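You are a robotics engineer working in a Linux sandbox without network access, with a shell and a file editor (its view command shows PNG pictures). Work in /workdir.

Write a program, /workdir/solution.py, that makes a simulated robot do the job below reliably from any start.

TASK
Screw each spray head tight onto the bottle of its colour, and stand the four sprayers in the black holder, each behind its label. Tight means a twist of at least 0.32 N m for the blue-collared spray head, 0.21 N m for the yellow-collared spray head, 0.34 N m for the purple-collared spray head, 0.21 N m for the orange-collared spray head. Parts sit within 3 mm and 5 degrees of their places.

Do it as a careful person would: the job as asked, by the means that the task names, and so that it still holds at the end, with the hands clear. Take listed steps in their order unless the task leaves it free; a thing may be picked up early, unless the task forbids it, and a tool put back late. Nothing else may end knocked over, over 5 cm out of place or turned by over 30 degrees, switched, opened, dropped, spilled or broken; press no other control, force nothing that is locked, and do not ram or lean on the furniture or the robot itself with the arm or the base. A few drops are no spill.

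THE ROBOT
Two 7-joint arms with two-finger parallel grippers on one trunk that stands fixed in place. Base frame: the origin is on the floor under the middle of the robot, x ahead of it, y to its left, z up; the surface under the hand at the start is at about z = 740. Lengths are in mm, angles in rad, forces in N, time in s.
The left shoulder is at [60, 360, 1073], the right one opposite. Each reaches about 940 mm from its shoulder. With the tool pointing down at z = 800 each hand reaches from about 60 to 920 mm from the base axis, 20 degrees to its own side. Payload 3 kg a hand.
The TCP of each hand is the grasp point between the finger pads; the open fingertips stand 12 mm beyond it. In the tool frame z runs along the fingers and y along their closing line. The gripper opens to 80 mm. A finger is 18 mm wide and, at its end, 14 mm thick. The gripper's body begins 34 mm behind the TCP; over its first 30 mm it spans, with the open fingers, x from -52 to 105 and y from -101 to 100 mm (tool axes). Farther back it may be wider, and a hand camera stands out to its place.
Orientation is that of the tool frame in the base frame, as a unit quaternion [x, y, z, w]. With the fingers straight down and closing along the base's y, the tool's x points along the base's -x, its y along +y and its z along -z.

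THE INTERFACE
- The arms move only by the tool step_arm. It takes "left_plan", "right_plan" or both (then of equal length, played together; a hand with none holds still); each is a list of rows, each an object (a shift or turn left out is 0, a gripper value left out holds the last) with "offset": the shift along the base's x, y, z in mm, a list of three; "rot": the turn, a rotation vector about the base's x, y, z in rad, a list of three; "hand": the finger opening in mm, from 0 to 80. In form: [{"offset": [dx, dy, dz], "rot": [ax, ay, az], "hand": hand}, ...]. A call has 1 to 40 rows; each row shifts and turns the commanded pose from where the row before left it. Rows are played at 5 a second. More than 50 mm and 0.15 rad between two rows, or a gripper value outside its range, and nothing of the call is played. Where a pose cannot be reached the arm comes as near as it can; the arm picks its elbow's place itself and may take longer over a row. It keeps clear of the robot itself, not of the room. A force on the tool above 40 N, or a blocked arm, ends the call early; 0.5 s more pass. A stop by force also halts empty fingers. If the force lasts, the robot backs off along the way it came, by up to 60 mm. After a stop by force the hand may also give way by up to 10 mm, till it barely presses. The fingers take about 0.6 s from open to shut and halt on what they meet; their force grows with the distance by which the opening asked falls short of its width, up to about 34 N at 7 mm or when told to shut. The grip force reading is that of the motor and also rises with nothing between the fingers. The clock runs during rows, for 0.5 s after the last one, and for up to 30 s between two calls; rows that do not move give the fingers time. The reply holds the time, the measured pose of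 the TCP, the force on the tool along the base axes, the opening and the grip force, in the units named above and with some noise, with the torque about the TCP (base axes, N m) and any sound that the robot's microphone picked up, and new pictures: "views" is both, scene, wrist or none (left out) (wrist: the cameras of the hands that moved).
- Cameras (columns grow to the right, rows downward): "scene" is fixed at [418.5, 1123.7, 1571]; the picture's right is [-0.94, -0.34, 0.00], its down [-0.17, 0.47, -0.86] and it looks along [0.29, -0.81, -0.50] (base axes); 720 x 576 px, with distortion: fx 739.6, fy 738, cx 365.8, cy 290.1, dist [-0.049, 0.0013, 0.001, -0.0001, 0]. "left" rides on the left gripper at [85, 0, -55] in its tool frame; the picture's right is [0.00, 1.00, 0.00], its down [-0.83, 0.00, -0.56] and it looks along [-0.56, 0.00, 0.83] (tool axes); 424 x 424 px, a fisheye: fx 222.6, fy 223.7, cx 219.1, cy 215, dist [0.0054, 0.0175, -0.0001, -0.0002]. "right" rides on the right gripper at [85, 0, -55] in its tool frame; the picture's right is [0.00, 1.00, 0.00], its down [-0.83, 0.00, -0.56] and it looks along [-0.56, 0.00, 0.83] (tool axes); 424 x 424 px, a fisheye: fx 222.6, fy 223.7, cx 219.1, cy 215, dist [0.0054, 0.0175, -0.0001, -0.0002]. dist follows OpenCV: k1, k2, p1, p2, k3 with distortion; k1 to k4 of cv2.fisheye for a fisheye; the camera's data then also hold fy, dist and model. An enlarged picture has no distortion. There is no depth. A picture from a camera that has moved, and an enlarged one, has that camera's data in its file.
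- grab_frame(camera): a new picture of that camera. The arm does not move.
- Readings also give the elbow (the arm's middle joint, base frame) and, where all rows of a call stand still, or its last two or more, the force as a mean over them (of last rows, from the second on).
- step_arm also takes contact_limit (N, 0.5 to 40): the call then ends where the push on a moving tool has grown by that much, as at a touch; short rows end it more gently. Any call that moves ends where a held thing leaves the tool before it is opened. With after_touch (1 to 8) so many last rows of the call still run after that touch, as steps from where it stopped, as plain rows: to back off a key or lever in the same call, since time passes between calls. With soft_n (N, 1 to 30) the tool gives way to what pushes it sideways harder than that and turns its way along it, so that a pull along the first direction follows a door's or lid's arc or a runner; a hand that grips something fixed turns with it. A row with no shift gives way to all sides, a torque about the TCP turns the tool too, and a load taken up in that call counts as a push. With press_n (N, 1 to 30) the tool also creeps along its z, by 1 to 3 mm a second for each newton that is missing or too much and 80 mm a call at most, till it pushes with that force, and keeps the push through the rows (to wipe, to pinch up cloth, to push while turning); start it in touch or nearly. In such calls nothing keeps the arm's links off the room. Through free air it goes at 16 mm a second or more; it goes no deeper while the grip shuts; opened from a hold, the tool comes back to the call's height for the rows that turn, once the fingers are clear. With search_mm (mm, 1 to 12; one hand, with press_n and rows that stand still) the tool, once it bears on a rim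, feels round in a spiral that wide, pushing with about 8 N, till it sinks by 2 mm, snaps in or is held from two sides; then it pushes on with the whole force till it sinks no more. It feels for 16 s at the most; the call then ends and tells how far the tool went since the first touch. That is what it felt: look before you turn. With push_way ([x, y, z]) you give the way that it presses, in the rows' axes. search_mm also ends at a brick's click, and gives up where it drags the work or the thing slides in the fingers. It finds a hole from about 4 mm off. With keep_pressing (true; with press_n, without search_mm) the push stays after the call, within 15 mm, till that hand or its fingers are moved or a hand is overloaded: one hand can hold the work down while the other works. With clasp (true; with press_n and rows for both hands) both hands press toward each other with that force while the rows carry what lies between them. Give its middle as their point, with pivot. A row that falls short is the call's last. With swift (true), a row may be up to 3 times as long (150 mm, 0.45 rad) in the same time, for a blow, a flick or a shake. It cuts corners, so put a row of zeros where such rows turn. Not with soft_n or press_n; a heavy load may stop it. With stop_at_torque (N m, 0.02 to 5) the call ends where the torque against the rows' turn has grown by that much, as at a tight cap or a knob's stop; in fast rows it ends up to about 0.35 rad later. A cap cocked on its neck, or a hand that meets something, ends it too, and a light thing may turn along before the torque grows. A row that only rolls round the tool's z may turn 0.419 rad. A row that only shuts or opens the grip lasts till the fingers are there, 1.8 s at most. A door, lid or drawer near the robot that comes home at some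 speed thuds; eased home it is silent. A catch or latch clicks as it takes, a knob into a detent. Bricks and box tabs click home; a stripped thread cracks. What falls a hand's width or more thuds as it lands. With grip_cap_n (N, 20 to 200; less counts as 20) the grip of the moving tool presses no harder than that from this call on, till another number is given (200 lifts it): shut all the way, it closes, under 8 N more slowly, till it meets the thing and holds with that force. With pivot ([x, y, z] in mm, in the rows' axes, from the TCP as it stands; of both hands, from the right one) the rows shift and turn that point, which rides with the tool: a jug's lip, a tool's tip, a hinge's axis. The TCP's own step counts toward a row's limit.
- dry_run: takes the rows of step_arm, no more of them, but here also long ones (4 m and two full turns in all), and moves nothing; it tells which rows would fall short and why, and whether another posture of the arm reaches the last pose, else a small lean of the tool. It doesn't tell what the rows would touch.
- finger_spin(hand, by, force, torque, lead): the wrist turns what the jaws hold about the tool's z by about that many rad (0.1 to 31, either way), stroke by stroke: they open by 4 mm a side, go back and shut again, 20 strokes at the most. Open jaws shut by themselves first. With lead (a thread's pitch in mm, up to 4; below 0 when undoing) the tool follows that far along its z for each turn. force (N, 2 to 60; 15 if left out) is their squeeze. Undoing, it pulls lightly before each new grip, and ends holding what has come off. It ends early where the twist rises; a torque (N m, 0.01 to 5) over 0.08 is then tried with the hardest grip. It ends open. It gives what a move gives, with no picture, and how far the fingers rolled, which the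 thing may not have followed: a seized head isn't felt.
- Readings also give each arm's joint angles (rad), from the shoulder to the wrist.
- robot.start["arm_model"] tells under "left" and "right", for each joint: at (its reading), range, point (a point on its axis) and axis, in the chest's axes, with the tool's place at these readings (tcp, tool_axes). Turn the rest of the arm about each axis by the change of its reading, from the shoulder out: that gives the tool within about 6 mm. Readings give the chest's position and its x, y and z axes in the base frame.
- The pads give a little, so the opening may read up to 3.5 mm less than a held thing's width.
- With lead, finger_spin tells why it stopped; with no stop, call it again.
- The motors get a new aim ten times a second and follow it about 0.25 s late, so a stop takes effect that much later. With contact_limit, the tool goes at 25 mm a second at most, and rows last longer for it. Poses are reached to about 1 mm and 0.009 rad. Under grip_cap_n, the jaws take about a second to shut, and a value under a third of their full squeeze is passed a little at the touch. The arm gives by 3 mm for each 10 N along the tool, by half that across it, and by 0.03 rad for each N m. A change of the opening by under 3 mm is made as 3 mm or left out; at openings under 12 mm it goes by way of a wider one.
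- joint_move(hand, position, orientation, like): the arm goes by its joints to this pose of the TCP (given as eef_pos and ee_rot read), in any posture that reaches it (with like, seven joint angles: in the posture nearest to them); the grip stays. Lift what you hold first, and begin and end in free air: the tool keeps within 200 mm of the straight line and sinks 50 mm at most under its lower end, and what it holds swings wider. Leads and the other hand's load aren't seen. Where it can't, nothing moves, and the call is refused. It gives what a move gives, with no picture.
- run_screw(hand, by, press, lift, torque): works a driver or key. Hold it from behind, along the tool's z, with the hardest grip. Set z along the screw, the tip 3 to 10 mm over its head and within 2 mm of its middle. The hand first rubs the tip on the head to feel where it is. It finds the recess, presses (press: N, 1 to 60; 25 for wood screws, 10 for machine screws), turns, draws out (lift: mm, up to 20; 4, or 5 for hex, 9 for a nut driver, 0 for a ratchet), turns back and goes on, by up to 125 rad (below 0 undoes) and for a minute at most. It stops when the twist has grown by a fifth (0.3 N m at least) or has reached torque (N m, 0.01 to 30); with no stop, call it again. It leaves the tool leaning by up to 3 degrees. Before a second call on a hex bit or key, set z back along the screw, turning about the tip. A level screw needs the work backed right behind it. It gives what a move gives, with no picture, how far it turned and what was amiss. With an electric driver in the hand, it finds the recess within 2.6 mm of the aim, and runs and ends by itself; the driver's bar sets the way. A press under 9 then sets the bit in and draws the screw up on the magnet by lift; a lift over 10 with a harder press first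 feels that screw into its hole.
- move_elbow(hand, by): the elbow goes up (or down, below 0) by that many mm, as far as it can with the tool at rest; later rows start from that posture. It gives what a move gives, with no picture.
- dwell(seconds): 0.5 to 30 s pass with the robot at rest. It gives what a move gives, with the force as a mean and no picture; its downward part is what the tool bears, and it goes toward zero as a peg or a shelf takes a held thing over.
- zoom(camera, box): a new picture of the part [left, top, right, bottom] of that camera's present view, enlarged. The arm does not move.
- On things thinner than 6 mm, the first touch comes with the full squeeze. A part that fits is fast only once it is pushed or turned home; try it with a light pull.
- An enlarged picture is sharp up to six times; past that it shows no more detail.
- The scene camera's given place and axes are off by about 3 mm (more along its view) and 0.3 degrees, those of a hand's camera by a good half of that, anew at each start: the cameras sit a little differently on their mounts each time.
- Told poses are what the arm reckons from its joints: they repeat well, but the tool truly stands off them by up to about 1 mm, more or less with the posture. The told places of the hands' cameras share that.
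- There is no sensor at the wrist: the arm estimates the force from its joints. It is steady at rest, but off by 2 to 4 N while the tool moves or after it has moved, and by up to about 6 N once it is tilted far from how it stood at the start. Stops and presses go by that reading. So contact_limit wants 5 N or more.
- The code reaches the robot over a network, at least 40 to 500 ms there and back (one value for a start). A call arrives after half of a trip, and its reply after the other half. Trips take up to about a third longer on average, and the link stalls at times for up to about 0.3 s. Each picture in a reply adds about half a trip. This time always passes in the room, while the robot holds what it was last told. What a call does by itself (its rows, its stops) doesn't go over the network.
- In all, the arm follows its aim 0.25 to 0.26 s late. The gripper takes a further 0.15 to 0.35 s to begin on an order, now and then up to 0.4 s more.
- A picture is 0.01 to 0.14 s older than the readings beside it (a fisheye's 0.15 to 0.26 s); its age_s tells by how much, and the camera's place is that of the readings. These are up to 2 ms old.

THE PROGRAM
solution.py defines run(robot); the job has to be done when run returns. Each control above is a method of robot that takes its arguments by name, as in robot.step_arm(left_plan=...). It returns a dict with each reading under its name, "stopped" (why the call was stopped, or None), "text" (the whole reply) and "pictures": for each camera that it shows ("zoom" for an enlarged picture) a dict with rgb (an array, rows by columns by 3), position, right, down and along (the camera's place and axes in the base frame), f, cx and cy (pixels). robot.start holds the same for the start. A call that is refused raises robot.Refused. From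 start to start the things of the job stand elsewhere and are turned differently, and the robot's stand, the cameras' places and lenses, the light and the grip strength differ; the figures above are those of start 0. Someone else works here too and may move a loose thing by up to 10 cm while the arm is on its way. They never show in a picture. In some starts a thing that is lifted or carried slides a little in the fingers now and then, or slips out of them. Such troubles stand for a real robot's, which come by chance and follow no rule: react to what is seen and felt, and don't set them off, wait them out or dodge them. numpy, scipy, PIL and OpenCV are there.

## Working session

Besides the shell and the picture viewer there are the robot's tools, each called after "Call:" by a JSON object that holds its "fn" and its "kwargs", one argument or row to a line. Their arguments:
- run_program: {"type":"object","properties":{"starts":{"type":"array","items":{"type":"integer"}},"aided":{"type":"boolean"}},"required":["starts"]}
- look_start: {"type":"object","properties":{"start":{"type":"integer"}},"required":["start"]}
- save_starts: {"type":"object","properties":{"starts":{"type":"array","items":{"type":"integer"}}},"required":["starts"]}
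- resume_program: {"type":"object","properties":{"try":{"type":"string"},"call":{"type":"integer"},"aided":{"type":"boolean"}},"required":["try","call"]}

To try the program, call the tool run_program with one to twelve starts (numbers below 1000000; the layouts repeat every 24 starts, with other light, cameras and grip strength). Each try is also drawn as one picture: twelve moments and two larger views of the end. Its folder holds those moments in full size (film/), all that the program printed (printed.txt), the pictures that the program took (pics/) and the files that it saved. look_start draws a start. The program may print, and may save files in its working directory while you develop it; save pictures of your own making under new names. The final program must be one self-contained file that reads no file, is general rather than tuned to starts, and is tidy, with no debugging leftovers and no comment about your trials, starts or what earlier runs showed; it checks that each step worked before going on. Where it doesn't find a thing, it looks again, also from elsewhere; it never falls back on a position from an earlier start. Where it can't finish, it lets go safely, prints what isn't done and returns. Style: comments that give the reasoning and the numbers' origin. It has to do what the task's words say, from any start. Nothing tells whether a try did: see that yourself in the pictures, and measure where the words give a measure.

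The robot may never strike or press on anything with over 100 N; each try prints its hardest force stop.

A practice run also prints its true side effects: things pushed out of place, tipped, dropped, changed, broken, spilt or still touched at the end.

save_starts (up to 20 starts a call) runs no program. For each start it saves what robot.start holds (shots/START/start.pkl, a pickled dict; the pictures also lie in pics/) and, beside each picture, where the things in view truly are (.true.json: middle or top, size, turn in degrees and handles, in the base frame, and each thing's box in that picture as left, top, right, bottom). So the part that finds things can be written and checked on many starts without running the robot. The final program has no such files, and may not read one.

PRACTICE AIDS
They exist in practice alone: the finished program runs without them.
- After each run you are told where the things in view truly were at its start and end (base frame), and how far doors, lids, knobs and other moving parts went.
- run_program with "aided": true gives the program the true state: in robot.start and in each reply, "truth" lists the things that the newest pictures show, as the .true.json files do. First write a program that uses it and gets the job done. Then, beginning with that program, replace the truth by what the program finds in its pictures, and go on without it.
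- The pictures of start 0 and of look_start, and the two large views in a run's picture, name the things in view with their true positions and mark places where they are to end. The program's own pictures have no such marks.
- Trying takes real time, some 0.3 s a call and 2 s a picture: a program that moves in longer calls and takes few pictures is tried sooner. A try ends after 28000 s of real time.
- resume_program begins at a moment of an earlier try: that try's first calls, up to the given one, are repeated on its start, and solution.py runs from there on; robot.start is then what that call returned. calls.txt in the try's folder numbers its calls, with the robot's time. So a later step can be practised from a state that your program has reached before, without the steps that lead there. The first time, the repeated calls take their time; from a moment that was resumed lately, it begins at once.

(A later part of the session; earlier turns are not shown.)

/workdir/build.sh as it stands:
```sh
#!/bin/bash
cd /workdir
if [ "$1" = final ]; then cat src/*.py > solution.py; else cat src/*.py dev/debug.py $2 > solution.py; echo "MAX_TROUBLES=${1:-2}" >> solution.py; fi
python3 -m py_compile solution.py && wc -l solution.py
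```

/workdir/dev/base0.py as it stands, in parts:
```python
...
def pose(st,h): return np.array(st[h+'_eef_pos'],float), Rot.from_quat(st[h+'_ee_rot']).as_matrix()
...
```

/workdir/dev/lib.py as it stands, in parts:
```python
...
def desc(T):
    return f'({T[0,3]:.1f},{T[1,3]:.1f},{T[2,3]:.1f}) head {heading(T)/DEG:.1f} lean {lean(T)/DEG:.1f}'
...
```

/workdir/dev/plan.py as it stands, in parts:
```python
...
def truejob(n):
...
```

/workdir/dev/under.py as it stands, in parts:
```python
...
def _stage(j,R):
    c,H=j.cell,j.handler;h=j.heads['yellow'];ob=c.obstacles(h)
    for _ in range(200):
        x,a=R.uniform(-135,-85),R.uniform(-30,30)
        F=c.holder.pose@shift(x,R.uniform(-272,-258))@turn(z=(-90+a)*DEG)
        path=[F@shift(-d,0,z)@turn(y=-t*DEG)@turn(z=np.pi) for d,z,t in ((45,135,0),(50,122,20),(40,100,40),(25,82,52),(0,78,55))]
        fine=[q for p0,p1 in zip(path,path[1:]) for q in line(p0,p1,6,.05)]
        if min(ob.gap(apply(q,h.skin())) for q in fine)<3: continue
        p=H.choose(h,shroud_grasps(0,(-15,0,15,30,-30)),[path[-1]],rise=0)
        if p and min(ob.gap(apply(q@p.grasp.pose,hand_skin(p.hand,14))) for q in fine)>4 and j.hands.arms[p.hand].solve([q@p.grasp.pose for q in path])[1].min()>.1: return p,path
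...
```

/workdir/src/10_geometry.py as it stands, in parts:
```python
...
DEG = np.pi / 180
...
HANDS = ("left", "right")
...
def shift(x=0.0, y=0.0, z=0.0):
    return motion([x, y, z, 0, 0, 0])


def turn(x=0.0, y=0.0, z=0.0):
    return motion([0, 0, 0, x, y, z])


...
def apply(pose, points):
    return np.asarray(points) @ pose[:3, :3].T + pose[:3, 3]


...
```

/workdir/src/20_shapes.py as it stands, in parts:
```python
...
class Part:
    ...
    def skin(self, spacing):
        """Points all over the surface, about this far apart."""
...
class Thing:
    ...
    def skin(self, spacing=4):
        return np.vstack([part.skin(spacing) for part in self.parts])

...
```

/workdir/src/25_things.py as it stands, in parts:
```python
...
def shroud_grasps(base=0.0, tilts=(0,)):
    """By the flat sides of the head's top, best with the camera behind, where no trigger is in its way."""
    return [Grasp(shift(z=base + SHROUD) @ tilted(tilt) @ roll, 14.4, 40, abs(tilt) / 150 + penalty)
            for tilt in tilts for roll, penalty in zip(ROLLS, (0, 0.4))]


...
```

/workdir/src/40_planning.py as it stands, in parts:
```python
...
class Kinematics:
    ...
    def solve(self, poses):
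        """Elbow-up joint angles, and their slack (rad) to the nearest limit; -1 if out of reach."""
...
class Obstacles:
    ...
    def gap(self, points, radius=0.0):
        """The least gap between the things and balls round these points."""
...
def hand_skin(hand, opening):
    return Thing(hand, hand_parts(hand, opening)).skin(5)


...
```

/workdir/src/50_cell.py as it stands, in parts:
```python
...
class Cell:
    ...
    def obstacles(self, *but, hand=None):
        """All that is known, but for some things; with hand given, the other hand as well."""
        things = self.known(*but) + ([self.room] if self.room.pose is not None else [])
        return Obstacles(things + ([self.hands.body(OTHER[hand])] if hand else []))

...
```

```bash
cd /workdir && cat > /tmp/t.py <<'EOF'
__name__='x'
exec(open('/workdir/dev/mc.py').read())
j=truejob(3);c=j.cell;h=j.heads['yellow'];ob=c.obstacles(h)
for x in (-130,-100):
  for a in (-25,0,25):
    F=c.holder.pose@shift(x,-265)@turn(z=(-90+a)*DEG)
    path=[F@shift(-d,0,z)@turn(y=-t*DEG)@turn(z=np.pi) for d,z,t in ((55,135,0),(60,124,20),(45,104,40),(25,86,52),(0,82,55))]
    print(x,a,[round(ob.gap(apply(q,h.skin()))) for q in path],[[ (round(ob.gap(apply(q@g.pose,hand_skin(hand,14)))),round(j.hands.arms[hand].solve(q@g.pose)[1][0],1)) for q in path] for hand in HANDS for g in shroud_grasps(0,(0,))[:2]])
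EOF
OMP_NUM_THREADS=1 timeout 300 python3 /tmp/t.py | sed 's/np.float64//g; s/, /,/g'
```

```text
-130 -25 [14,12,5,4,4] [[(18,(-1.0)),(29,(0.2)),(26,(0.3)),(25,(0.3)),(5,(0.2))],[(18,(-1.0)),(29,(0.2)),(25,(0.3)),(25,(0.3)),(5,(0.2))],[(18,(1.1)),(29,(1.1)),(25,(0.8)),(25,(0.6)),(5,(0.7))],[(18,(-0.2)),(29,(-0.2)),(25,(-0.1)),(25,(-0.1)),(5,(-0.1))]]
-130 0 [18,12,5,4,9] [[(30,(-0.3)),(40,(-0.1)),(40,(0.5)),(37,(0.8)),(14,(0.8))],[(30,(0.1)),(40,(0.8)),(40,(0.9)),(37,(0.8)),(14,(0.8))],[(30,(1.0)),(40,(1.2)),(40,(1.1)),(37,(1.0)),(14,(1.0))],[(30,(0.2)),(40,(-0.1)),(40,(-0.3)),(37,(-0.2)),(14,(-0.2))]]
-130 25 [18,12,5,4,4] [[(40,(0.2)),(40,(0.1)),(40,(0.2)),(40,(0.8)),(22,(0.8))],[(40,(0.3)),(40,(1.0)),(40,(0.7)),(40,(0.8)),(22,(0.8))],[(40,(0.9)),(40,(0.9)),(40,(1.0)),(40,(1.0)),(22,(1.0))],[(40,(0.7)),(40,(0.2)),(40,(-0.2)),(40,(-0.2)),(22,(-0.2))]]
-100 -25 [7,12,5,4,4] [[(27,(-1.0)),(29,(-1.0)),(22,(-1.0)),(28,(-1.0)),(8,(-1.0))],[(27,(-1.0)),(29,(-1.0)),(22,(-1.0)),(28,(-1.0)),(8,(-1.0))],[(27,(1.2)),(29,(0.9)),(22,(0.6)),(28,(0.3)),(8,(0.4))],[(27,(-0.2)),(29,(-0.2)),(22,(-0.1)),(27,(-0.2)),(8,(-0.2))]]
-100 0 [9,12,5,2,2] [[(30,(-1.0)),(40,(-0.0)),(40,(0.5)),(37,(0.7)),(14,(0.6))],[(30,(-1.0)),(40,(0.6)),(40,(0.8)),(36,(0.7)),(14,(0.6))],[(30,(1.1)),(40,(1.2)),(40,(1.0)),(37,(0.9)),(14,(0.9))],[(30,(0.2)),(40,(-0.1)),(40,(-0.3)),(36,(-0.2)),(14,(-0.2))]]
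-100 25 [11,12,5,4,4] [[(30,(-1.0)),(40,(0.0)),(40,(0.2)),(30,(0.8)),(14,(0.7))],[(30,(-1.0)),(40,(0.9)),(40,(0.8)),(32,(0.8)),(14,(0.7))],[(30,(1.0)),(40,(1.0)),(40,(1.1)),(30,(1.1)),(14,(1.1))],[(30,(0.7)),(40,(0.2)),(40,(-0.1)),(32,(-0.3)),(14,(-0.2))]]
```

```bash
cd /workdir && sed -i 's/((45,135,0),(50,122,20),(40,100,40),(25,82,52),(0,78,55))/((55,135,0),(60,124,20),(45,104,40),(25,86,52),(0,82,55))/; s/for q in fine)<3/for q in fine)<1.5/' dev/under.py && cat > /tmp/t.py <<'EOF'
__name__='x'
exec(open('/workdir/dev/mc.py').read());exec(open('/workdir/dev/under.py').read())
for n in (3,4,6,9,22):
    j=truejob(n);r=_stage(j,np.random.default_rng(n));print(n,r and (r[0].hand,desc(r[1][-1])))
EOF
OMP_NUM_THREADS=1 timeout 300 python3 /tmp/t.py && ./build.sh 8 dev/under.py
```

```text
3 ('right', '(637.3,-247.8,822.0) head 74.2 lean 55.0')
4 ('right', '(680.2,-245.3,822.0) head 90.7 lean 55.0')
6 ('right', '(559.9,-453.8,822.0) head 80.6 lean 55.0')
9 ('right', '(676.5,-200.6,822.0) head 77.2 lean 55.0')
22 ('left', '(651.3,-157.8,822.0) head 72.0 lean 55.0')
2338 solution.py
```

Call:
{"fn": "run_program", "kwargs": {
  "starts": [3,4,6,9,22],
  "aided": true
}}

```text
start 3: the program ran to its end; ended at 230 s after 119 calls; force stops 0; side effects: none; picture: runs/041_start3/film.png
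truly, at the start (base frame, mm): blue bottle middle [714.0, 294.0, 809.0], turned -97.0 degrees; yellow bottle middle [543.0, 99.0, 811.0], turned -127.0 degrees; purple bottle middle [937.0, 274.0, 809.0], turned -46.0 degrees; orange bottle middle [593.0, 265.0, 811.0], turned 175.0 degrees; blue-collared spray head middle [813.0, -285.0, 839.0], turned -90.0 degrees; yellow-collared spray head middle [603.0, -285.0, 839.0], turned -90.0 degrees; purple-collared spray head middle [673.0, -285.0, 839.0], turned -90.0 degrees; orange-collared spray head middle [743.0, -285.0, 839.0], turned -90.0 degrees; purple trigger middle [673.0, -257.0, 885.0], turned to -0.0 degrees (shut 0.0, open 20.0); yellow trigger middle [603.0, -257.0, 885.0], turned to -0.0 degrees (shut 0.0, open 20.0); orange trigger middle [743.0, -257.0, 885.0], turned to -0.0 degrees (shut 0.0, open 20.0); blue trigger middle [813.0, -257.0, 885.0], turned to -0.0 degrees (shut 0.0, open 20.0)
truly, at the end (base frame, mm): blue bottle middle [714.0, 294.0, 809.0], turned -97.0 degrees; yellow bottle middle [531.0, 11.0, 811.0], turned -149.0 degrees; purple bottle middle [937.0, 274.0, 809.0], turned -46.0 degrees; orange bottle middle [593.0, 265.0, 811.0], turned 175.0 degrees; yellow-collared spray head middle [514.0, 11.0, 845.0], turned 0.0 degrees; purple-collared spray head middle [673.0, -285.0, 839.0], turned -90.0 degrees; orange-collared spray head middle [743.0, -285.0, 839.0], turned -90.0 degrees; yellow trigger middle [485.0, 11.0, 892.0], turned to -0.0 degrees (shut 0.0, open 20.0); purple trigger middle [673.0, -257.0, 885.0], turned to -0.0 degrees (shut 0.0, open 20.0); orange trigger middle [743.0, -257.0, 885.0], turned to -0.0 degrees (shut 0.0, open 20.0)
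truly, parts that move: purple trigger turns from 0 (shut) to 20 (open) degrees: -0 at the start, -0 to -0 on the way, -0 at the end; yellow trigger turns from 0 (shut) to 20 (open) degrees: -0 at the start, -0 to -0 on the way, -0 at the end; orange trigger turns from 0 (shut) to 20 (open) degrees: -0 at the start, -0 to -0 on the way, -0 at the end; blue trigger turns from 0 (shut) to 20 (open) degrees: -0 at the start, -0 to -0 on the way, -0 at the end
MOUNTED

start 4: the program ran to its end; ended at 218 s after 135 calls; force stops 0; side effects: none; picture: runs/041_start4/film.png
truly, at the start (base frame, mm): blue bottle middle [680.0, 291.0, 809.0], turned -97.0 degrees; yellow bottle middle [544.0, 162.0, 811.0], turned -122.0 degrees; purple bottle middle [866.0, 230.0, 809.0], turned -156.0 degrees; orange bottle middle [557.0, 296.0, 811.0], turned -87.0 degrees; blue-collared spray head middle [813.0, -285.0, 839.0], turned -90.0 degrees; yellow-collared spray head middle [603.0, -285.0, 839.0], turned -90.0 degrees; purple-collared spray head middle [673.0, -285.0, 839.0], turned -90.0 degrees; orange-collared spray head middle [743.0, -285.0, 839.0], turned -90.0 degrees; yellow trigger middle [603.0, -257.0, 885.0], turned to -0.0 degrees (shut 0.0, open 20.0); purple trigger middle [673.0, -257.0, 885.0], turned to -0.0 degrees (shut 0.0, open 20.0); orange trigger middle [743.0, -257.0, 885.0], turned to -0.0 degrees (shut 0.0, open 20.0); blue trigger middle [813.0, -257.0, 885.0], turned to -0.0 degrees (shut 0.0, open 20.0)
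truly, at the end (base frame, mm): blue bottle middle [680.0, 291.0, 809.0], turned -97.0 degrees; yellow bottle middle [531.0, 41.0, 811.0], turned -131.0 degrees; purple bottle middle [866.0, 230.0, 809.0], turned -156.0 degrees; orange bottle middle [557.0, 296.0, 811.0], turned -87.0 degrees; blue-collared spray head middle [813.0, -285.0, 839.0], turned -90.0 degrees; yellow-collared spray head middle [531.0, 58.0, 845.0], turned -90.0 degrees; purple-collared spray head middle [673.0, -285.0, 839.0], turned -90.0 degrees; orange-collared spray head middle [743.0, -285.0, 839.0], turned -90.0 degrees; yellow trigger middle [531.0, 86.0, 892.0], turned to -0.0 degrees (shut 0.0, open 20.0); purple trigger middle [673.0, -257.0, 885.0], turned to -0.0 degrees (shut 0.0, open 20.0); orange trigger middle [743.0, -257.0, 885.0], turned to -0.0 degrees (shut 0.0, open 20.0)
truly, parts that move: yellow trigger turns from 0 (shut) to 20 (open) degrees: -0 at the start, -0 to -0 on the way, -0 at the end; purple trigger turns from 0 (shut) to 20 (open) degrees: -0 at the start, -0 to -0 on the way, -0 at the end; orange trigger turns from 0 (shut) to 20 (open) degrees: -0 at the start, -0 to -0 on the way, -0 at the end; blue trigger turns from 0 (shut) to 20 (open) degrees: -0 at the start, -0 to -0 on the way, -0 at the end
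MOUNTED

start 6: the program ran to its end; ended at 223 s after 143 calls; force stops 0; side effects: none; picture: runs/041_start6/film.png
truly, at the start (base frame, mm): blue bottle middle [617.0, 81.0, 809.0], turned -81.0 degrees; yellow bottle middle [482.0, -30.0, 811.0], turned -97.0 degrees; purple bottle middle [834.0, 55.0, 809.0], turned -53.0 degrees; orange bottle middle [475.0, 104.0, 811.0], turned -23.0 degrees; blue-collared spray head middle [713.0, -485.0, 839.0], turned -90.0 degrees; yellow-collared spray head middle [503.0, -485.0, 839.0], turned -90.0 degrees; purple-collared spray head middle [573.0, -485.0, 839.0], turned -90.0 degrees; orange-collared spray head middle [643.0, -485.0, 839.0], turned -90.0 degrees; yellow trigger middle [503.0, -457.0, 885.0], turned to -0.0 degrees (shut 0.0, open 20.0); purple trigger middle [573.0, -457.0, 885.0], turned to -0.0 degrees (shut 0.0, open 20.0); orange trigger middle [643.0, -457.0, 885.0], turned to -0.0 degrees (shut 0.0, open 20.0); blue trigger middle [713.0, -457.0, 885.0], turned to -0.0 degrees (shut 0.0, open 20.0)
truly, at the end (base frame, mm): blue bottle middle [617.0, 81.0, 809.0], turned -81.0 degrees; yellow bottle middle [434.0, -159.0, 811.0], turned -104.0 degrees; purple bottle middle [834.0, 55.0, 809.0], turned -53.0 degrees; orange bottle middle [475.0, 104.0, 811.0], turned -23.0 degrees; blue-collared spray head middle [713.0, -485.0, 839.0], turned -90.0 degrees; yellow-collared spray head middle [417.0, -159.0, 845.0], turned -1.0 degrees; purple-collared spray head middle [573.0, -485.0, 839.0], turned -90.0 degrees; orange-collared spray head middle [643.0, -485.0, 839.0], turned -90.0 degrees; yellow trigger middle [388.0, -159.0, 892.0], turned to -0.0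 degrees (shut 0.0, open 20.0); purple trigger middle [573.0, -457.0, 885.0], turned to -0.0 degrees (shut 0.0, open 20.0); orange trigger middle [643.0, -457.0, 885.0], turned to -0.0 degrees (shut 0.0, open 20.0); blue trigger middle [713.0, -457.0, 885.0], turned to -0.0 degrees (shut 0.0, open 20.0)
truly, parts that move: yellow trigger turns from 0 (shut) to 20 (open) degrees: -0 at the start, -0 to -0 on the way, -0 at the end; purple trigger turns from 0 (shut) to 20 (open) degrees: -0 at the start, -0 to -0 on the way, -0 at the end; orange trigger turns from 0 (shut) to 20 (open) degrees: -0 at the start, -0 to -0 on the way, -0 at the end; blue trigger turns from 0 (shut) to 20 (open) degrees: -0 at the start, -0 to -0 on the way, -0 at the end
MOUNTED

start 9: the program ran to its end; ended at 221 s after 115 calls; force stops 0; side effects: none; picture: runs/041_start9/film.png
truly, at the start (base frame, mm): blue bottle middle [706.0, 349.0, 809.0], turned -84.0 degrees; yellow bottle middle [617.0, 138.0, 811.0], turned -100.0 degrees; purple bottle middle [864.0, 339.0, 809.0], turned -80.0 degrees; orange bottle middle [553.0, 348.0, 811.0], turned -34.0 degrees; blue-collared spray head middle [813.0, -235.0, 839.0], turned -90.0 degrees; yellow-collared spray head middle [603.0, -235.0, 839.0], turned -90.0 degrees; purple-collared spray head middle [673.0, -235.0, 839.0], turned -90.0 degrees; orange-collared spray head middle [743.0, -235.0, 839.0], turned -90.0 degrees; yellow trigger middle [603.0, -207.0, 885.0], turned to -0.0 degrees (shut 0.0, open 20.0); purple trigger middle [673.0, -207.0, 885.0], turned to -0.0 degrees (shut 0.0, open 20.0); orange trigger middle [743.0, -207.0, 885.0], turned to -0.0 degrees (shut 0.0, open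 20.0); blue trigger middle [813.0, -207.0, 885.0], turned to -0.0 degrees (shut 0.0, open 20.0)
truly, at the end (base frame, mm): blue bottle middle [706.0, 349.0, 809.0], turned -84.0 degrees; yellow bottle middle [589.0, 95.0, 811.0], turned -107.0 degrees; purple bottle middle [864.0, 339.0, 809.0], turned -80.0 degrees; orange bottle middle [553.0, 348.0, 811.0], turned -34.0 degrees; blue-collared spray head middle [813.0, -235.0, 839.0], turned -90.0 degrees; yellow-collared spray head middle [606.0, 91.0, 845.0], turned 165.0 degrees; purple-collared spray head middle [673.0, -235.0, 839.0], turned -90.0 degrees; orange-collared spray head middle [743.0, -235.0, 839.0], turned -90.0 degrees; yellow trigger middle [633.0, 83.0, 892.0], turned to -0.0 degrees (shut 0.0, open 20.0); purple trigger middle [673.0, -207.0, 885.0], turned to -0.0 degrees (shut 0.0, open 20.0); orange trigger middle [743.0, -207.0, 885.0], turned to -0.0 degrees (shut 0.0, open 20.0); blue trigger middle [813.0, -207.0, 885.0], turned to -0.0 degrees (shut 0.0, open 20.0)
truly, parts that move: yellow trigger turns from 0 (shut) to 20 (open) degrees: -0 at the start, -0 to -0 on the way, -0 at the end; purple trigger turns from 0 (shut) to 20 (open) degrees: -0 at the start, -0 to -0 on the way, -0 at the end; orange trigger turns from 0 (shut) to 20 (open) degrees: -0 at the start, -0 to -0 on the way, -0 at the end; blue trigger turns from 0 (shut) to 20 (open) degrees: -0 at the start, -0 to -0 on the way, -0 at the end
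MOUNTED

start 22: the program ran to its end; ended at 250 s after 142 calls; force stops 0; side effects: none; picture: runs/041_start22/film.png
truly, at the start (base frame, mm): blue bottle middle [711.0, 388.0, 809.0], turned -86.0 degrees; yellow bottle middle [558.0, 224.0, 811.0], turned -101.0 degrees; purple bottle middle [908.0, 261.0, 809.0], turned -136.0 degrees; orange bottle middle [596.0, 343.0, 811.0], turned -78.0 degrees; blue-collared spray head middle [813.0, -185.0, 839.0], turned -90.0 degrees; yellow-collared spray head middle [603.0, -185.0, 839.0], turned -90.0 degrees; purple-collared spray head middle [673.0, -185.0, 839.0], turned -90.0 degrees; orange-collared spray head middle [743.0, -185.0, 839.0], turned -90.0 degrees; yellow trigger middle [603.0, -157.0, 885.0], turned to -0.0 degrees (shut 0.0, open 20.0); purple trigger middle [673.0, -157.0, 885.0], turned to -0.0 degrees (shut 0.0, open 20.0); orange trigger middle [743.0, -157.0, 885.0], turned to -0.0 degrees (shut 0.0, open 20.0); blue trigger middle [813.0, -157.0, 885.0], turned to -0.0 degrees (shut 0.0, open 20.0); lane divider middle [648.0, -475.0, 775.0], turned -90.0 degrees; price ticket middle [593.0, -535.0, 767.0], turned -90.0 degrees
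truly, at the end (base frame, mm): blue bottle middle [711.0, 388.0, 809.0], turned -86.0 degrees; yellow bottle middle [531.0, 81.0, 811.0], turned -128.0 degrees; purple bottle middle [908.0, 261.0, 809.0], turned -136.0 degrees; orange bottle middle [596.0, 343.0, 811.0], turned -78.0 degrees; yellow-collared spray head middle [515.0, 86.0, 845.0], turned -15.0 degrees; purple-collared spray head middle [673.0, -185.0, 839.0], turned -90.0 degrees; orange-collared spray head middle [743.0, -185.0, 839.0], turned -90.0 degrees; yellow trigger middle [487.0, 93.0, 892.0], turned to -0.0 degrees (shut 0.0, open 20.0); purple trigger middle [673.0, -157.0, 885.0], turned to -0.0 degrees (shut 0.0, open 20.0); orange trigger middle [743.0, -157.0, 885.0], turned to -0.0 degrees (shut 0.0, open 20.0)
truly, parts that move: yellow trigger turns from 0 (shut) to 20 (open) degrees: -0 at the start, -0 to -0 on the way, -0 at the end; purple trigger turns from 0 (shut) to 20 (open) degrees: -0 at the start, -0 to -0 on the way, -0 at the end; orange trigger turns from 0 (shut) to 20 (open) degrees: -0 at the start, -0 to -0 on the way, -0 at the end; blue trigger turns from 0 (shut) to 20 (open) degrees: -0 at the start, -0 to -0 on the way, -0 at the end
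MOUNTED
```

```bash
cd /workdir && ./build.sh final; for d in runs/041_*; do echo "== $d"; grep -v "^      tw\|^   lower\|^   press\|calib\|^   v[1-9] \|rack\|back_off\|survey" $d/trace.txt | cut -c1-150 | head -24; done
```

```text
2211 solution.py
== runs/041_start22
   grip yellow head r [601.9,-202.2,179.2] w14.4 F[0.1,-0.8,-0.4] tilt 1 [0.1, 0.3, 0.2, 2.2, -0.1, 0.7, -1.2]
   v10 c72 find True yellow head (672.9,-56.7,19.2) a-156 l100.0 q0.99 eh[0.5,1.3,-1.6] y23 t101
      slow plan_next 14s
[101s c72] transfer yellow bottle left 27 (530.3,83.0,0.0) a120 l0.0
   unwind r [510.3,-199.4,409.8] w50.4 F[0.7,-0.9,-0.3] [0.6, -0.4, -0.4, 2.3, 0.3, 1.1, -1.3] [0.2, -0.3, 0.0, 2.3, 0.4, 1.1, -1.4]
   v11 c79 l yellow bottle (557.6,225.3,0.1) a147 l0.0 q0.95 eb[-0.4,1.3,0.3] y-101 t0
   grip yellow bottle l [558.0,224.9,141.0] w26.3 F[-0.3,-0.3,2.2] tilt 0 [0.2, 0.2, 0.1, 2.3, -0.0, 0.6, -1.0]
   v12 c86 l yellow bottle (529.8,83.6,11.7) a120 l0.7 q0.97 eb[0.4,-0.3,-0.1] y-128 t0
   v13 c91 l yellow bottle (530.5,82.7,0.1) a121 l0.0 q0.96 eb[0.5,0.7,0.3] y-128 t0
[149s c91] mount yellow
[149s c91] fetch yellow head yellow bottle
[149s c91] transfer yellow head right 60 (590.2,-67.0,18.5) a135 l100.0
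   v14 c99 r yellow head (672.5,-58.0,19.7) a-157 l101.4 q0.98 eh[-0.2,0.1,-0.4] y23 t101
   grip yellow head r [648.8,-35.9,21.5] w60.5 F[1.1,-0.4,-1.5] tilt 6 [0.4, 0.9, 0.1, 1.6, -0.2, 0.8, 0.2]
   v15 c104 r yellow head (673.0,-57.9,18.9) a-156 l100.6 q0.96 eh[0.5,0.1,-0.5] y23 t101
   v16 c107 r yellow head (589.3,-66.5,30.0) a135 l99.9 q0.94 eh[1.1,-0.4,-1.0] y-45 t100
   v17 c112 r yellow head (589.6,-66.7,20.9) a134 l103.5 q0.97 eh[0.3,0.5,3.1] y-46 t101
   v18 c119 r yellow head (589.8,-67.5,20.6) a135 l100.5 q0.96 eh[0.3,-0.9,1.1] y-46 t101
   grip yellow head r [592.4,-64.9,24.4] w32.4 F[1.5,0.6,-1.3] tilt 20 [0.4, 0.8, 0.1, 1.6, -0.3, 1.0, -0.1]
   v19 c123 r yellow head (590.1,-67.2,19.4) a135 l100.4 q0.92 eh[0.7,-0.6,0.0] y-45 t101
   v20 c131 r yellow head (536.2,81.3,285.0) a165 l0.8 q0.97 eh[1.2,0.3,1.9] y-15 t1 | yellow bottle (530.3,81.2,-0.3) a121 l0.0 q0.97 eb[0.3,-0.8,-0.
   v21 c136 r yellow head (529.7,80.7,149.3) a166 l0.5 q0.96 eh[0.3,-0.3,0.4] y-14 t1 | yellow bottle (530.2,82.6,-0.0) a120 l0.0 q0.96 eb[0.2,0.6,0.2
[250s c142] end real 276s cpu 46s
== runs/041_start3
   grip yellow head r [602.5,-302.9,179.1] w14.3 F[0.0,-0.3,1.3] tilt 0 [0.1, 0.2, 0.0, 2.2, -0.0, 0.7, -1.5]
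   unwind r [605.5,-222.7,367.5] w50.4 F[0.4,-0.8,1.5] [0.7, 0.1, -0.4, 1.8, 0.1, 1.3, 0.3] [0.2, 0.1, 0.0, 1.8, 0.0, 1.3, 0.4]
   v10 c67 find True yellow head (674.9,-237.1,62.6) a75 l87.7 q0.95 eh[0.5,-0.0,1.9] y-100 t87
[112s c67] transfer yellow bottle left 27 (530.2,9.9,0.0) a-150 l0.0
   v11 c73 l yellow bottle (541.2,99.5,0.1) a-129 l0.0 q0.97 eb[-1.8,0.5,0.3] y-127 t0
   grip yellow bottle l [540.7,100.0,140.2] w26.2 F[1.1,1.3,0.3] tilt 0 [0.3, 0.3, 0.2, 2.2, -0.1, 0.6, 0.1]
   v12 c82 l yellow bottle (530.0,9.3,11.7) a-149 l0.6 q0.97 eb[-0.5,-0.2,-0.1] y-148 t0
   v13 c87 l yellow bottle (529.7,11.2,0.1) a-152 l0.0 q0.96 eb[-1.3,1.2,0.3] y-149 t0
[156s c87] mount yellow
[156s c87] fetch yellow head yellow bottle
   v14 c94 r yellow head (674.8,-236.9,62.5) a74 l87.4 q0.88 eh[0.3,0.3,1.5] y-100 t87
   grip yellow head r [683.4,-185.2,64.8] w14.3 F[-1.6,-1.8,1.7] tilt 42 [0.5, 0.9, -0.1, 1.4, -0.6, 1.3, -0.7]
   v15 c100 r yellow head (674.2,-237.5,61.0) a74 l87.3 q0.87 eh[-0.4,-0.2,0.0] y-105 t87
   v16 c108 r yellow head (535.5,10.0,287.1) a-179 l0.2 q0.96 eh[1.7,-1.2,1.2] y0 t1 | yellow bottle (531.9,10.4,-0.1) a-153 l0.0 q0.98 eb[0.9,0.4,0.1
   v17 c113 r yellow head (532.9,10.2,150.6) a180 l0.3 q0.96 eh[2.3,-0.7,0.5] y-1 t0 | yellow bottle (532.8,9.9,-0.1) a-152 l0.0 q0.97 eb[1.8,-0.1,0.1
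[230s c119] end real 251s cpu 30s
== runs/041_start4
   grip yellow head r [603.2,-302.1,179.4] w14.4 F[0.1,-0.7,-1.2] tilt 14 [0.1, 0.2, -0.0, 2.2, 0.4, 0.7, -1.8]
   v10 c65 find True yellow head (636.2,-133.0,59.1) a-43 l174.4 q0.98 eh[-0.5,-0.4,-0.4] y137 t175
      slow choose 9s
      slow plan_next 15s
[79s c65] transfer yellow bottle left 27 (531.0,40.0,0.0) a-60 l0.0
   unwind r [509.0,-241.0,409.1] w50.6 F[-1.3,-0.9,0.0] [0.7, -0.4, -0.5, 2.3, 0.2, 1.1, -1.3] [0.1, -0.3, 0.0, 2.3, 0.4, 1.2, -1.5]
   v11 c72 l yellow bottle (542.9,162.0,0.1) a-50 l0.0 q0.97 eb[-1.1,0.0,0.3] y-122 t0
   grip yellow bottle l [542.9,161.6,140.7] w25.9 F[0.2,1.6,1.7] tilt 0 [0.3, 0.2, 0.1, 2.3, -0.1, 0.6, -0.8]
   v12 c79 l yellow bottle (530.7,40.1,10.7) a-60 l0.9 q0.97 eb[-0.1,-1.0,-1.1] y-132 t0
   v13 c84 l yellow bottle (530.5,40.6,0.0) a-60 l0.0 q0.96 eb[-0.5,0.6,0.3] y-132 t0
[128s c84] mount yellow
[128s c84] fetch yellow head yellow bottle
[128s c84] transfer yellow head right 3.5 (591.5,-109.8,18.5) a90 l100.0
   v14 c91 r yellow head (636.0,-132.4,59.1) a-42 l174.6 q0.97 eh[-0.4,0.4,-0.4] y137 t175
   grip yellow head r [632.0,-130.6,166.4] w2.9 F[-2.0,-1.2,-2.4] tilt 44 [0.3, 0.4, 0.1, 2.1, 1.4, 0.5, -2.1]
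   v15 c97 r yellow head (637.8,-132.2,57.8) a-43 l174.3 q0.95 eh[-0.2,1.2,-1.6] y137 t175
   v16 c101 r yellow head (591.6,-109.3,30.6) a90 l100.2 q0.97 eh[1.1,-0.6,-0.4] y-90 t100
   v17 c106 r yellow head (590.5,-108.0,20.4) a89 l101.2 q0.94 eh[-0.7,-0.8,0.4] y-91 t101
   v18 c113 r yellow head (591.6,-108.9,19.1) a90 l100.3 q0.96 eh[0.2,-1.9,-1.4] y-91 t101
   grip yellow head r [593.9,-108.8,22.5] w32.3 F[-1.0,-1.0,0.3] tilt 10 [0.4, 0.7, 0.0, 1.9, 0.1, 0.7, -2.8]
   v19 c118 r yellow head (591.6,-108.8,18.6) a90 l102.2 q0.87 eh[0.2,-1.1,0.1] y-90 t101
   v20 c124 r yellow head (529.8,35.8,284.3) a90 l1.1 q0.97 eh[-0.6,-1.4,0.3] y-90 t2 | yellow bottle (530.9,40.6,-0.1) a-60 l0.0 q0.97 eb[-0.1,0.6,0.
   v21 c129 r yellow head (530.7,40.2,149.7) a90 l0.9 q0.95 eh[0.1,-1.0,0.8] y-90 t1 | yellow bottle (530.9,39.9,-0.1) a-62 l0.0 q0.95 eb[-0.1,-0.1,0.
[218s c135] end real 257s cpu 46s
== runs/041_start6
   grip yellow head r [502.7,-502.8,179.1] w14.4 F[1.4,-1.1,0.1] tilt 0 [0.1, 0.0, -0.4, 2.5, 0.0, 0.6, -1.9]
   unwind r [502.3,-420.3,364.8] w50.4 F[0.1,0.0,-1.3] [0.4, -0.3, -0.5, 2.2, -0.1, 1.3, 0.1] [-0.1, -0.3, -0.0, 2.2, 0.0, 1.3, 0.0]
   v10 c72 find False yellow head None q0.18
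   v11 c85 find True yellow head (574.9,-425.1,61.9) a111 l86.9 q0.95 eh[-0.1,-0.2,0.8] y-76 t87
[117s c85] transfer yellow bottle left 27 (434.5,-157.8,0.0) a90 l0.0
   v12 c91 l yellow bottle (482.6,-29.1,0.0) a98 l0.0 q0.97 eb[0.6,0.9,0.3] y-97 t0
   grip yellow bottle l [482.5,-29.0,140.9] w26.2 F[0.3,-0.7,0.0] tilt 0 [0.6, 0.4, 0.1, 2.1, -0.1, 0.7, -1.0]
   v13 c98 l yellow bottle (434.6,-157.0,10.6) a89 l1.3 q0.96 eb[0.3,0.5,-1.2] y-105 t0
   v14 c103 l yellow bottle (434.5,-157.1,0.0) a90 l0.0 q0.97 eb[0.4,0.9,0.3] y-104 t0
[158s c103] mount yellow
[158s c103] fetch yellow head yellow bottle
   v15 c110 r yellow head (575.0,-426.0,62.0) a98 l87.0 q0.95 eh[-0.2,-1.3,0.9] y-76 t87
   grip yellow head r [562.4,-376.1,64.8] w14.4 F[2.0,-0.9,-3.1] tilt 57 [-0.0, 0.5, 0.3, 2.3, -1.4, 1.1, -0.4]
   v16 c114 r yellow head (575.1,-427.5,62.0) a100 l86.5 q0.88 eh[-0.2,-0.6,-0.4] y-83 t87
   v17 c120 r yellow head (441.8,-158.0,286.0) a180 l1.4 q0.95 eh[1.8,-0.2,1.7] y0 t1 | yellow bottle (435.5,-158.4,-0.1) a90 l0.0 q0.98 eb[1.5,-0.4,0
   v18 c125 r yellow head (435.3,-157.4,149.5) a180 l0.4 q0.96 eh[1.5,-0.4,0.6] y0 t1 | yellow bottle (435.6,-158.3,-0.0) a90 l0.0 q0.98 eb[1.6,-0.3,0
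   v19 c131 r yellow head (436.2,-157.6,142.2) a-180 l0.3 q0.96 eh[1.6,-0.8,1.1] y0 t0 | yellow bottle (435.8,-158.4,-0.0) a91 l0.0 q0.98 eb[1.8,-0.4,
   v20 c137 r yellow head (436.7,-159.1,142.3) a180 l0.4 q0.95 eh[2.0,-0.1,1.2] y-1 t0 | yellow bottle (436.1,-158.5,-0.0) a91 l0.0 q0.97 eb[2.1,-0.5,
[223s c143] end real 266s cpu 42s
== runs/041_start9
   grip yellow head r [602.8,-253.1,179.0] w14.4 F[0.9,0.5,0.4] tilt 0 [0.1, 0.2, 0.1, 2.2, -0.0, 0.7, -1.4]
      dry: right hand would fall short: row 15, 16, 17, 18, 19, 20, 21, 22, 23, 24, 25, 26, 27, 28, 29, 30 (row 15: the arm would meet the other arm; 
   v10 c67 find True yellow head (539.1,-172.4,19.5) a-26 l101.0 q0.99 eh[-0.9,1.5,-0.4] y154 t101
[118s c67] transfer yellow bottle left 27 (590.3,92.5,0.0) a0 l0.0
   unwind r [525.1,-191.5,406.4] w50.4 F[0.1,0.7,0.3] [0.8, -0.3, -0.5, 2.3, 0.2, 1.0, -1.1] [0.2, -0.3, 0.0, 2.3, 0.4, 1.0, -1.2]
   v11 c74 l yellow bottle (615.8,137.0,0.1) a6 l0.0 q0.96 eb[-1.2,-1.0,0.4] y-100 t0
   grip yellow bottle l [615.6,137.1,140.8] w26.2 F[0.5,0.7,0.3] tilt 0 [0.2, 0.4, 0.1, 2.0, -0.1, 0.7, -0.1]
   v12 c81 l yellow bottle (590.2,92.5,12.1) a0 l0.6 q0.97 eb[-0.3,-1.1,0.4] y-107 t0
   v13 c86 l yellow bottle (588.9,93.5,0.1) a-1 l0.0 q0.97 eb[-1.1,-0.5,0.4] y-107 t0
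[163s c86] mount yellow
[163s c86] fetch yellow head yellow bottle
   v14 c93 r yellow head (539.1,-174.1,19.7) a-26 l101.1 q0.97 eh[-0.8,-0.2,-0.4] y154 t101
   grip yellow head r [540.4,-172.1,23.3] w32.5 F[-1.0,2.0,0.1] tilt 11 [0.3, 0.6, 0.1, 2.2, -0.3, 0.6, -0.5]
   v15 c97 r yellow head (539.4,-173.9,19.0) a-26 l101.1 q0.94 eh[-0.5,0.0,-0.9] y155 t101
   v16 c103 r yellow head (584.9,94.7,285.5) a-15 l0.4 q0.96 eh[0.1,1.6,0.6] y166 t1 | yellow bottle (589.7,97.3,-0.0) a-3 l0.0 q0.97 eb[-0.3,3.2,0.2]
   v17 c109 r yellow head (589.8,95.5,150.1) a-15 l1.0 q0.97 eh[0.2,-0.1,0.3] y165 t1 | yellow bottle (590.0,94.4,-0.0) a-9 l0.0 q0.95 eb[-0.0,0.4,0.2
[221s c115] end real 228s cpu 28s
```

```bash
cd /workdir && ls && wc -l src/*.py solution.py && cat build.sh && cat dev/under.py && cat dev/debug.py
```

```text
__pycache__
build.sh
dev
geo.py
pics
runs
shots
solution.py
src
start0
tab.py
    10 src/00_doc.py
   109 src/10_geometry.py
   184 src/20_shapes.py
   156 src/25_things.py
   324 src/30_vision.py
   269 src/40_planning.py
   399 src/50_cell.py
   760 src/60_job.py
  2211 solution.py
  4422 total
#!/bin/bash
cd /workdir
if [ "$1" = final ]; then cat src/*.py > solution.py; else cat src/*.py dev/debug.py $2 > solution.py; echo "MAX_TROUBLES=${1:-2}" >> solution.py; fi
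python3 -m py_compile solution.py && wc -l solution.py
# practice only: lay a head with its tube under the rack, then do the job
def _stage(j,R):
    c,H=j.cell,j.handler;h=j.heads['yellow'];ob=c.obstacles(h)
    for _ in range(200):
        x,a=R.uniform(-135,-85),R.uniform(-30,30)
        F=c.holder.pose@shift(x,R.uniform(-272,-258))@turn(z=(-90+a)*DEG)
        path=[F@shift(-d,0,z)@turn(y=-t*DEG)@turn(z=np.pi) for d,z,t in ((55,135,0),(60,124,20),(45,104,40),(25,86,52),(0,82,55))]
        fine=[q for p0,p1 in zip(path,path[1:]) for q in line(p0,p1,6,.05)]
        if min(ob.gap(apply(q,h.skin())) for q in fine)<1.5: continue
        p=H.choose(h,shroud_grasps(0,(-15,0,15,30,-30)),[path[-1]],rise=0)
        if p and min(ob.gap(apply(q@p.grasp.pose,hand_skin(p.hand,14))) for q in fine)>4 and j.hands.arms[p.hand].solve([q@p.grasp.pose for q in path])[1].min()>.1: return p,path
def _main(j):
    j.survey(j.cell.loose);c,H,hands=j.cell,j.handler,j.hands;h=j.heads['yellow']
    try:
        p,path=_stage(j,np.random.default_rng(int(abs(c.robot.start['left_eef_pos'][0])*10)))
        c.stand_by(OTHER[p.hand],place(h.pose));H.take(p.hand,h,p.grasp);H.lift_out(p.hand)
        c.travel(p.hand,hands.holding_at(p.hand,path[0]))
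        for q in path[1:]: hands.move(p.hand,hands.holding_at(p.hand,q),step=10)
        H.release(p.hand,40);h.pose=None
    except Trouble as t: print('STAGING',t);return
    sc=j.screw
    def screw(s):
        if s.colour==h.colour: print('MOUNTED');raise KeyboardInterrupt
        sc(s)
    j.screw=screw
    pn=j.plan_next;j.plan_next=lambda cs:pn([h.colour] if h.pose is not None and not j.failed else cs)
    j.failed=False
    def pn2(cs):
        if h.pose is not None:
            with suppress(Trouble): return pn([h.colour])
        return pn(cs)
    j.plan_next=pn2;j.run()


# ---- development instrumentation (not part of the final program) ----
import pickle, time, traceback
_LOG = open('trace.txt', 'w'); _S = dict(truth={}, n=0, job=None, views=None, t0=time.time(), troubles=0)
def _p(*a): print(*a, file=_LOG, flush=True)
def _d(T): return 'None' if T is None else f'({T[0,3]:.1f},{T[1,3]:.1f},{T[2,3]-TABLE:.1f}) a{heading(T)/DEG:.0f} l{lean(T)/DEG:.1f}'
def _err(t):
    if t.pose is None or ' ' not in t.name: return ''
    c, kind = t.name.split(); o = ''
    for k, n, m in (('bottle', c + ' bottle', (0, 0, PROFILES[c][-1][0] / 2)), ('head', c + '-collared spray head', (16.7, 0, -28 + getattr(t, 'collar', 0)))):
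        tr = _S['truth'].get(n)
        if tr and kind in (k, 'sprayer'): o += f" e{k[0]}{np.round(apply(t.pose, m) - tr['centre'], 1).tolist()} y{tr.get('yaw'):.0f} t{tr.get('tilt')}".replace(', ', ',')
    return o
def _draw(view, things, others):
    im = np.clip(view.rgb[:, :, ::-1] * 190, 0, 255).astype(np.uint8).copy()
    for t in things:
        for tint in {p.tint for p in t.parts}:
            if t.pose is None: continue
            P, N = outline(t, tint, view, others)
            for u in view.project(P) if len(P) else (): cv2.circle(im, tuple(np.round(u * 16).astype(int)), 10, (0, 255, 0) if tint else (0, 0, 255), -1, cv2.LINE_AA, 4)
    return cv2.resize(im, None, fx=424 / im.shape[0], fy=424 / im.shape[0], interpolation=cv2.INTER_AREA)
_MOVES = []
class _Robot:
    def __init__(s, r): s.r = r; s.start = r.start; s.Refused = r.Refused; s.calls = 0
    def __getattr__(s, n):
        def f(**k):
            r = getattr(s.r, n)(**k); s.calls += 1
            if n in ('step_arm', 'joint_move', 'move_elbow'): _MOVES.append((s.calls, n, k, {a: b for a, b in r.items() if a.startswith(HANDS) or a in ('stopped', 'time_s')}))
            for t in r.get('truth') or []: _S['truth'][t['name']] = t
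            if n == 'dry_run':
                if 'fall short' in r['text']: _p('      dry:', r['text'][:230].replace('\n', ' '))
            elif 'left_eef_pos' in r:
                for l in r['text'].split('\n'):
                    if not l.startswith(('left_', 'right_', 'time_s', 'chest', 'pictures', 'right joints allow', 'left joints allow')) and 'changed by as much' not in l and 'stops so far' not in l: _p('      |', l[:200])
            return r
        return f
def _wrap(cls, name, after=None, before=None):
    g = getattr(cls, name)
    def f(self, *a, **k):
        if before: before(self, *a, **k)
        t = time.process_time(); r = g(self, *a, **k)
        if after: after(self, r, *a, **k)
        if time.process_time() - t > 8 and name in ('travel', 'choose', 'plan_next'): _p(f'      slow {name} {time.process_time() - t:.0f}s')
        return r
    setattr(cls, name, f)
def _now(): j = _S['job']; return f"[{j.hands.state['time_s']:.0f}s c{j.cell.robot.calls}]"
def _h(hand): h = _S['job'].hands; s = h.state; return f"{hand[0]} {np.round(place(h.pose(hand)) - [0, 0, TABLE], 1).tolist()} w{h.opening(hand)} F{s[hand + '_contact_force']}".replace(', ', ',')
_fit = fit
def fit(doubts, views, others, reach=10.0):
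    r = _fit(doubts, views, others, reach); _S['views'] = views; _S['share'] = r; return r
_View = View.__init__
def _vi(s, picture, white, *a): _View(s, picture, white, *a); s.args = (picture, white, *a)
View.__init__ = _vi
def _snap(tag, things):
    cell = _S['job'].cell; _S['n'] += 1; V = _S['views']
    if V:
        cv2.imwrite(f"v{_S['n']:03d}.jpg", np.hstack([_draw(v, things, cell.in_sight()) for v in V]))
        pickle.dump(dict(white={k: v.tolist() for k, v in cell.white.items()}, corr={k: v.tolist() for k, v in cell.corrections.items()}, tight=[t.name for t in cell.loose if getattr(t, 'tight', 0)], views=[v.args for v in V], doubts=[v.doubt for v in V], things=[t.name for t in things], poses={t.name: t.pose for t in cell.in_sight()}, collars={t.name: t.collar for t in cell.loose if hasattr(t, 'collar')}, state={k: v for k, v in cell.hands.state.items() if k not in ('pictures', 'truth')}, truth=dict(_S['truth']), loads={h: l[0].name for h, l in cell.hands.loads.items()}), open(f"v{_S['n']:03d}.pkl", 'wb'))
    _p(f"   v{_S['n']} c{cell.robot.calls} {tag}", ' | '.join(f"{t.name} {_d(t.pose)} q{_S['share'].get(t, 0):.2f}{_err(t)}" for t in things))
_measure = Handler.measure
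def _m(self, hand, things, *a, **k):
    try: _measure(self, hand, things, *a, **k)
    finally: _snap(hand[0], things)
Handler.measure = _m
_wrap(Cell, 'find', lambda s, r, t, v: _snap(f'find {r}', [t]))
_wrap(Cell, 'calibrate', lambda s, r, h: _p('   calib', h, r, s.corrections[h].round(2).tolist(), round(float(list(_S['share'].values())[0]), 2)))
_wrap(Cell, 'find_rack', lambda s, r: _p('   rack', _d(s.rack.pose), 'holder', _d(s.holder.pose), s.labels))
_wrap(Handler, 'close_in', lambda s, r, h, t, g: _p('   grip', t.name, _h(h), f'tilt {180 - lean(s.hands.pose(h)) / DEG:.0f}', s.hands.joints(h).round(1).tolist()))
_wrap(Hands, 'lower', lambda s, r, h, d: _p('   lower', r, _h(h), _d(s.load(h).pose) if s.load(h) else ''))
_wrap(Hands, 'play', lambda s, r, h, rows, **k: 'press_n' in k and _p('   press', len(rows), _h(h), _err(s.load(h)) if s.load(h) else ''))
_wrap(Job, 'twist', lambda s, r: _p(f"      tw {r:.2f} r{s.hands.state['right_ft_torque'][2]} l{s.hands.state['left_ft_torque'][2]} w{s.hands.opening('right')} {s.hands.opening('left')} F{s.hands.state['right_contact_force']}", [t.get('yaw') for n, t in _S['truth'].items() if s.hands.load('right') and s.hands.load('right').colour in n and 'trig' not in n]))
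for _n in ('survey', 'fetch', 'mount', 'screw', 'shelve', 'back_off'): _wrap(Job, _n, before=lambda s, *a, _n=_n, **k: _p(_now(), _n, *[getattr(x, 'name', x) for x in a if not isinstance(x, list)]))
_wrap(Job, 'shelve', lambda s, r, t: _p(f'   DONE {t.name} off {s.off_centre(t):.2f}'))
_wrap(Job, 'still_centred', lambda s, r, t: _p(f'   FINAL {t.name} off {s.off_centre(t):.2f}'))
_wrap(Cell, 'travel'); _wrap(Handler, 'choose'); _wrap(Job, 'plan_next')
_wrap(Handler, 'transfer', before=lambda s, t, *a: _p(_now(), 'transfer', t.name, a[0], a[1].width, _d(a[2])))
def _ti(s, *a):
    Exception.__init__(s, *a); _S['troubles'] += 1
    _p(_now(), 'TROUBLE', *a, '<', ' '.join(f.name for f in traceback.extract_stack()[-9:-1] if f.name not in ('f', '_m')))
    if _S['troubles'] > MAX_TROUBLES: raise KeyboardInterrupt
Trouble.__init__ = _ti
def run(robot):
    r = _Robot(robot)
    if '_R' in globals(): r.start = dict(r.start, pictures={c: robot.grab_frame(camera=c)['pictures'][c] for c in (*HANDS, 'scene')})
    for t in r.start.get('truth') or []: _S['truth'][t['name']] = t
    _S['job'] = Job(r)
    if '_R' in globals(): _restore(_S['job'])
    try: _main(_S['job']) if '_main' in globals() else _S['job'].run()
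    except KeyboardInterrupt: pass
    except Exception: _p(traceback.format_exc()); print('CRASH')
    pickle.dump(_MOVES, open('moves.pkl', 'wb'))
    _p(_now(), f"end real {time.time() - _S['t0']:.0f}s cpu {time.process_time():.0f}s")
_wrap(Hands, 'unwind', lambda s, r, h: abs(s.joints(h) - _S['j']).max() > 0.01 and _p('   unwind', _h(h), _S['j'].round(1).tolist(), s.joints(h).round(1).tolist()), lambda s, h: _S.update(j=s.joints(h)))
```

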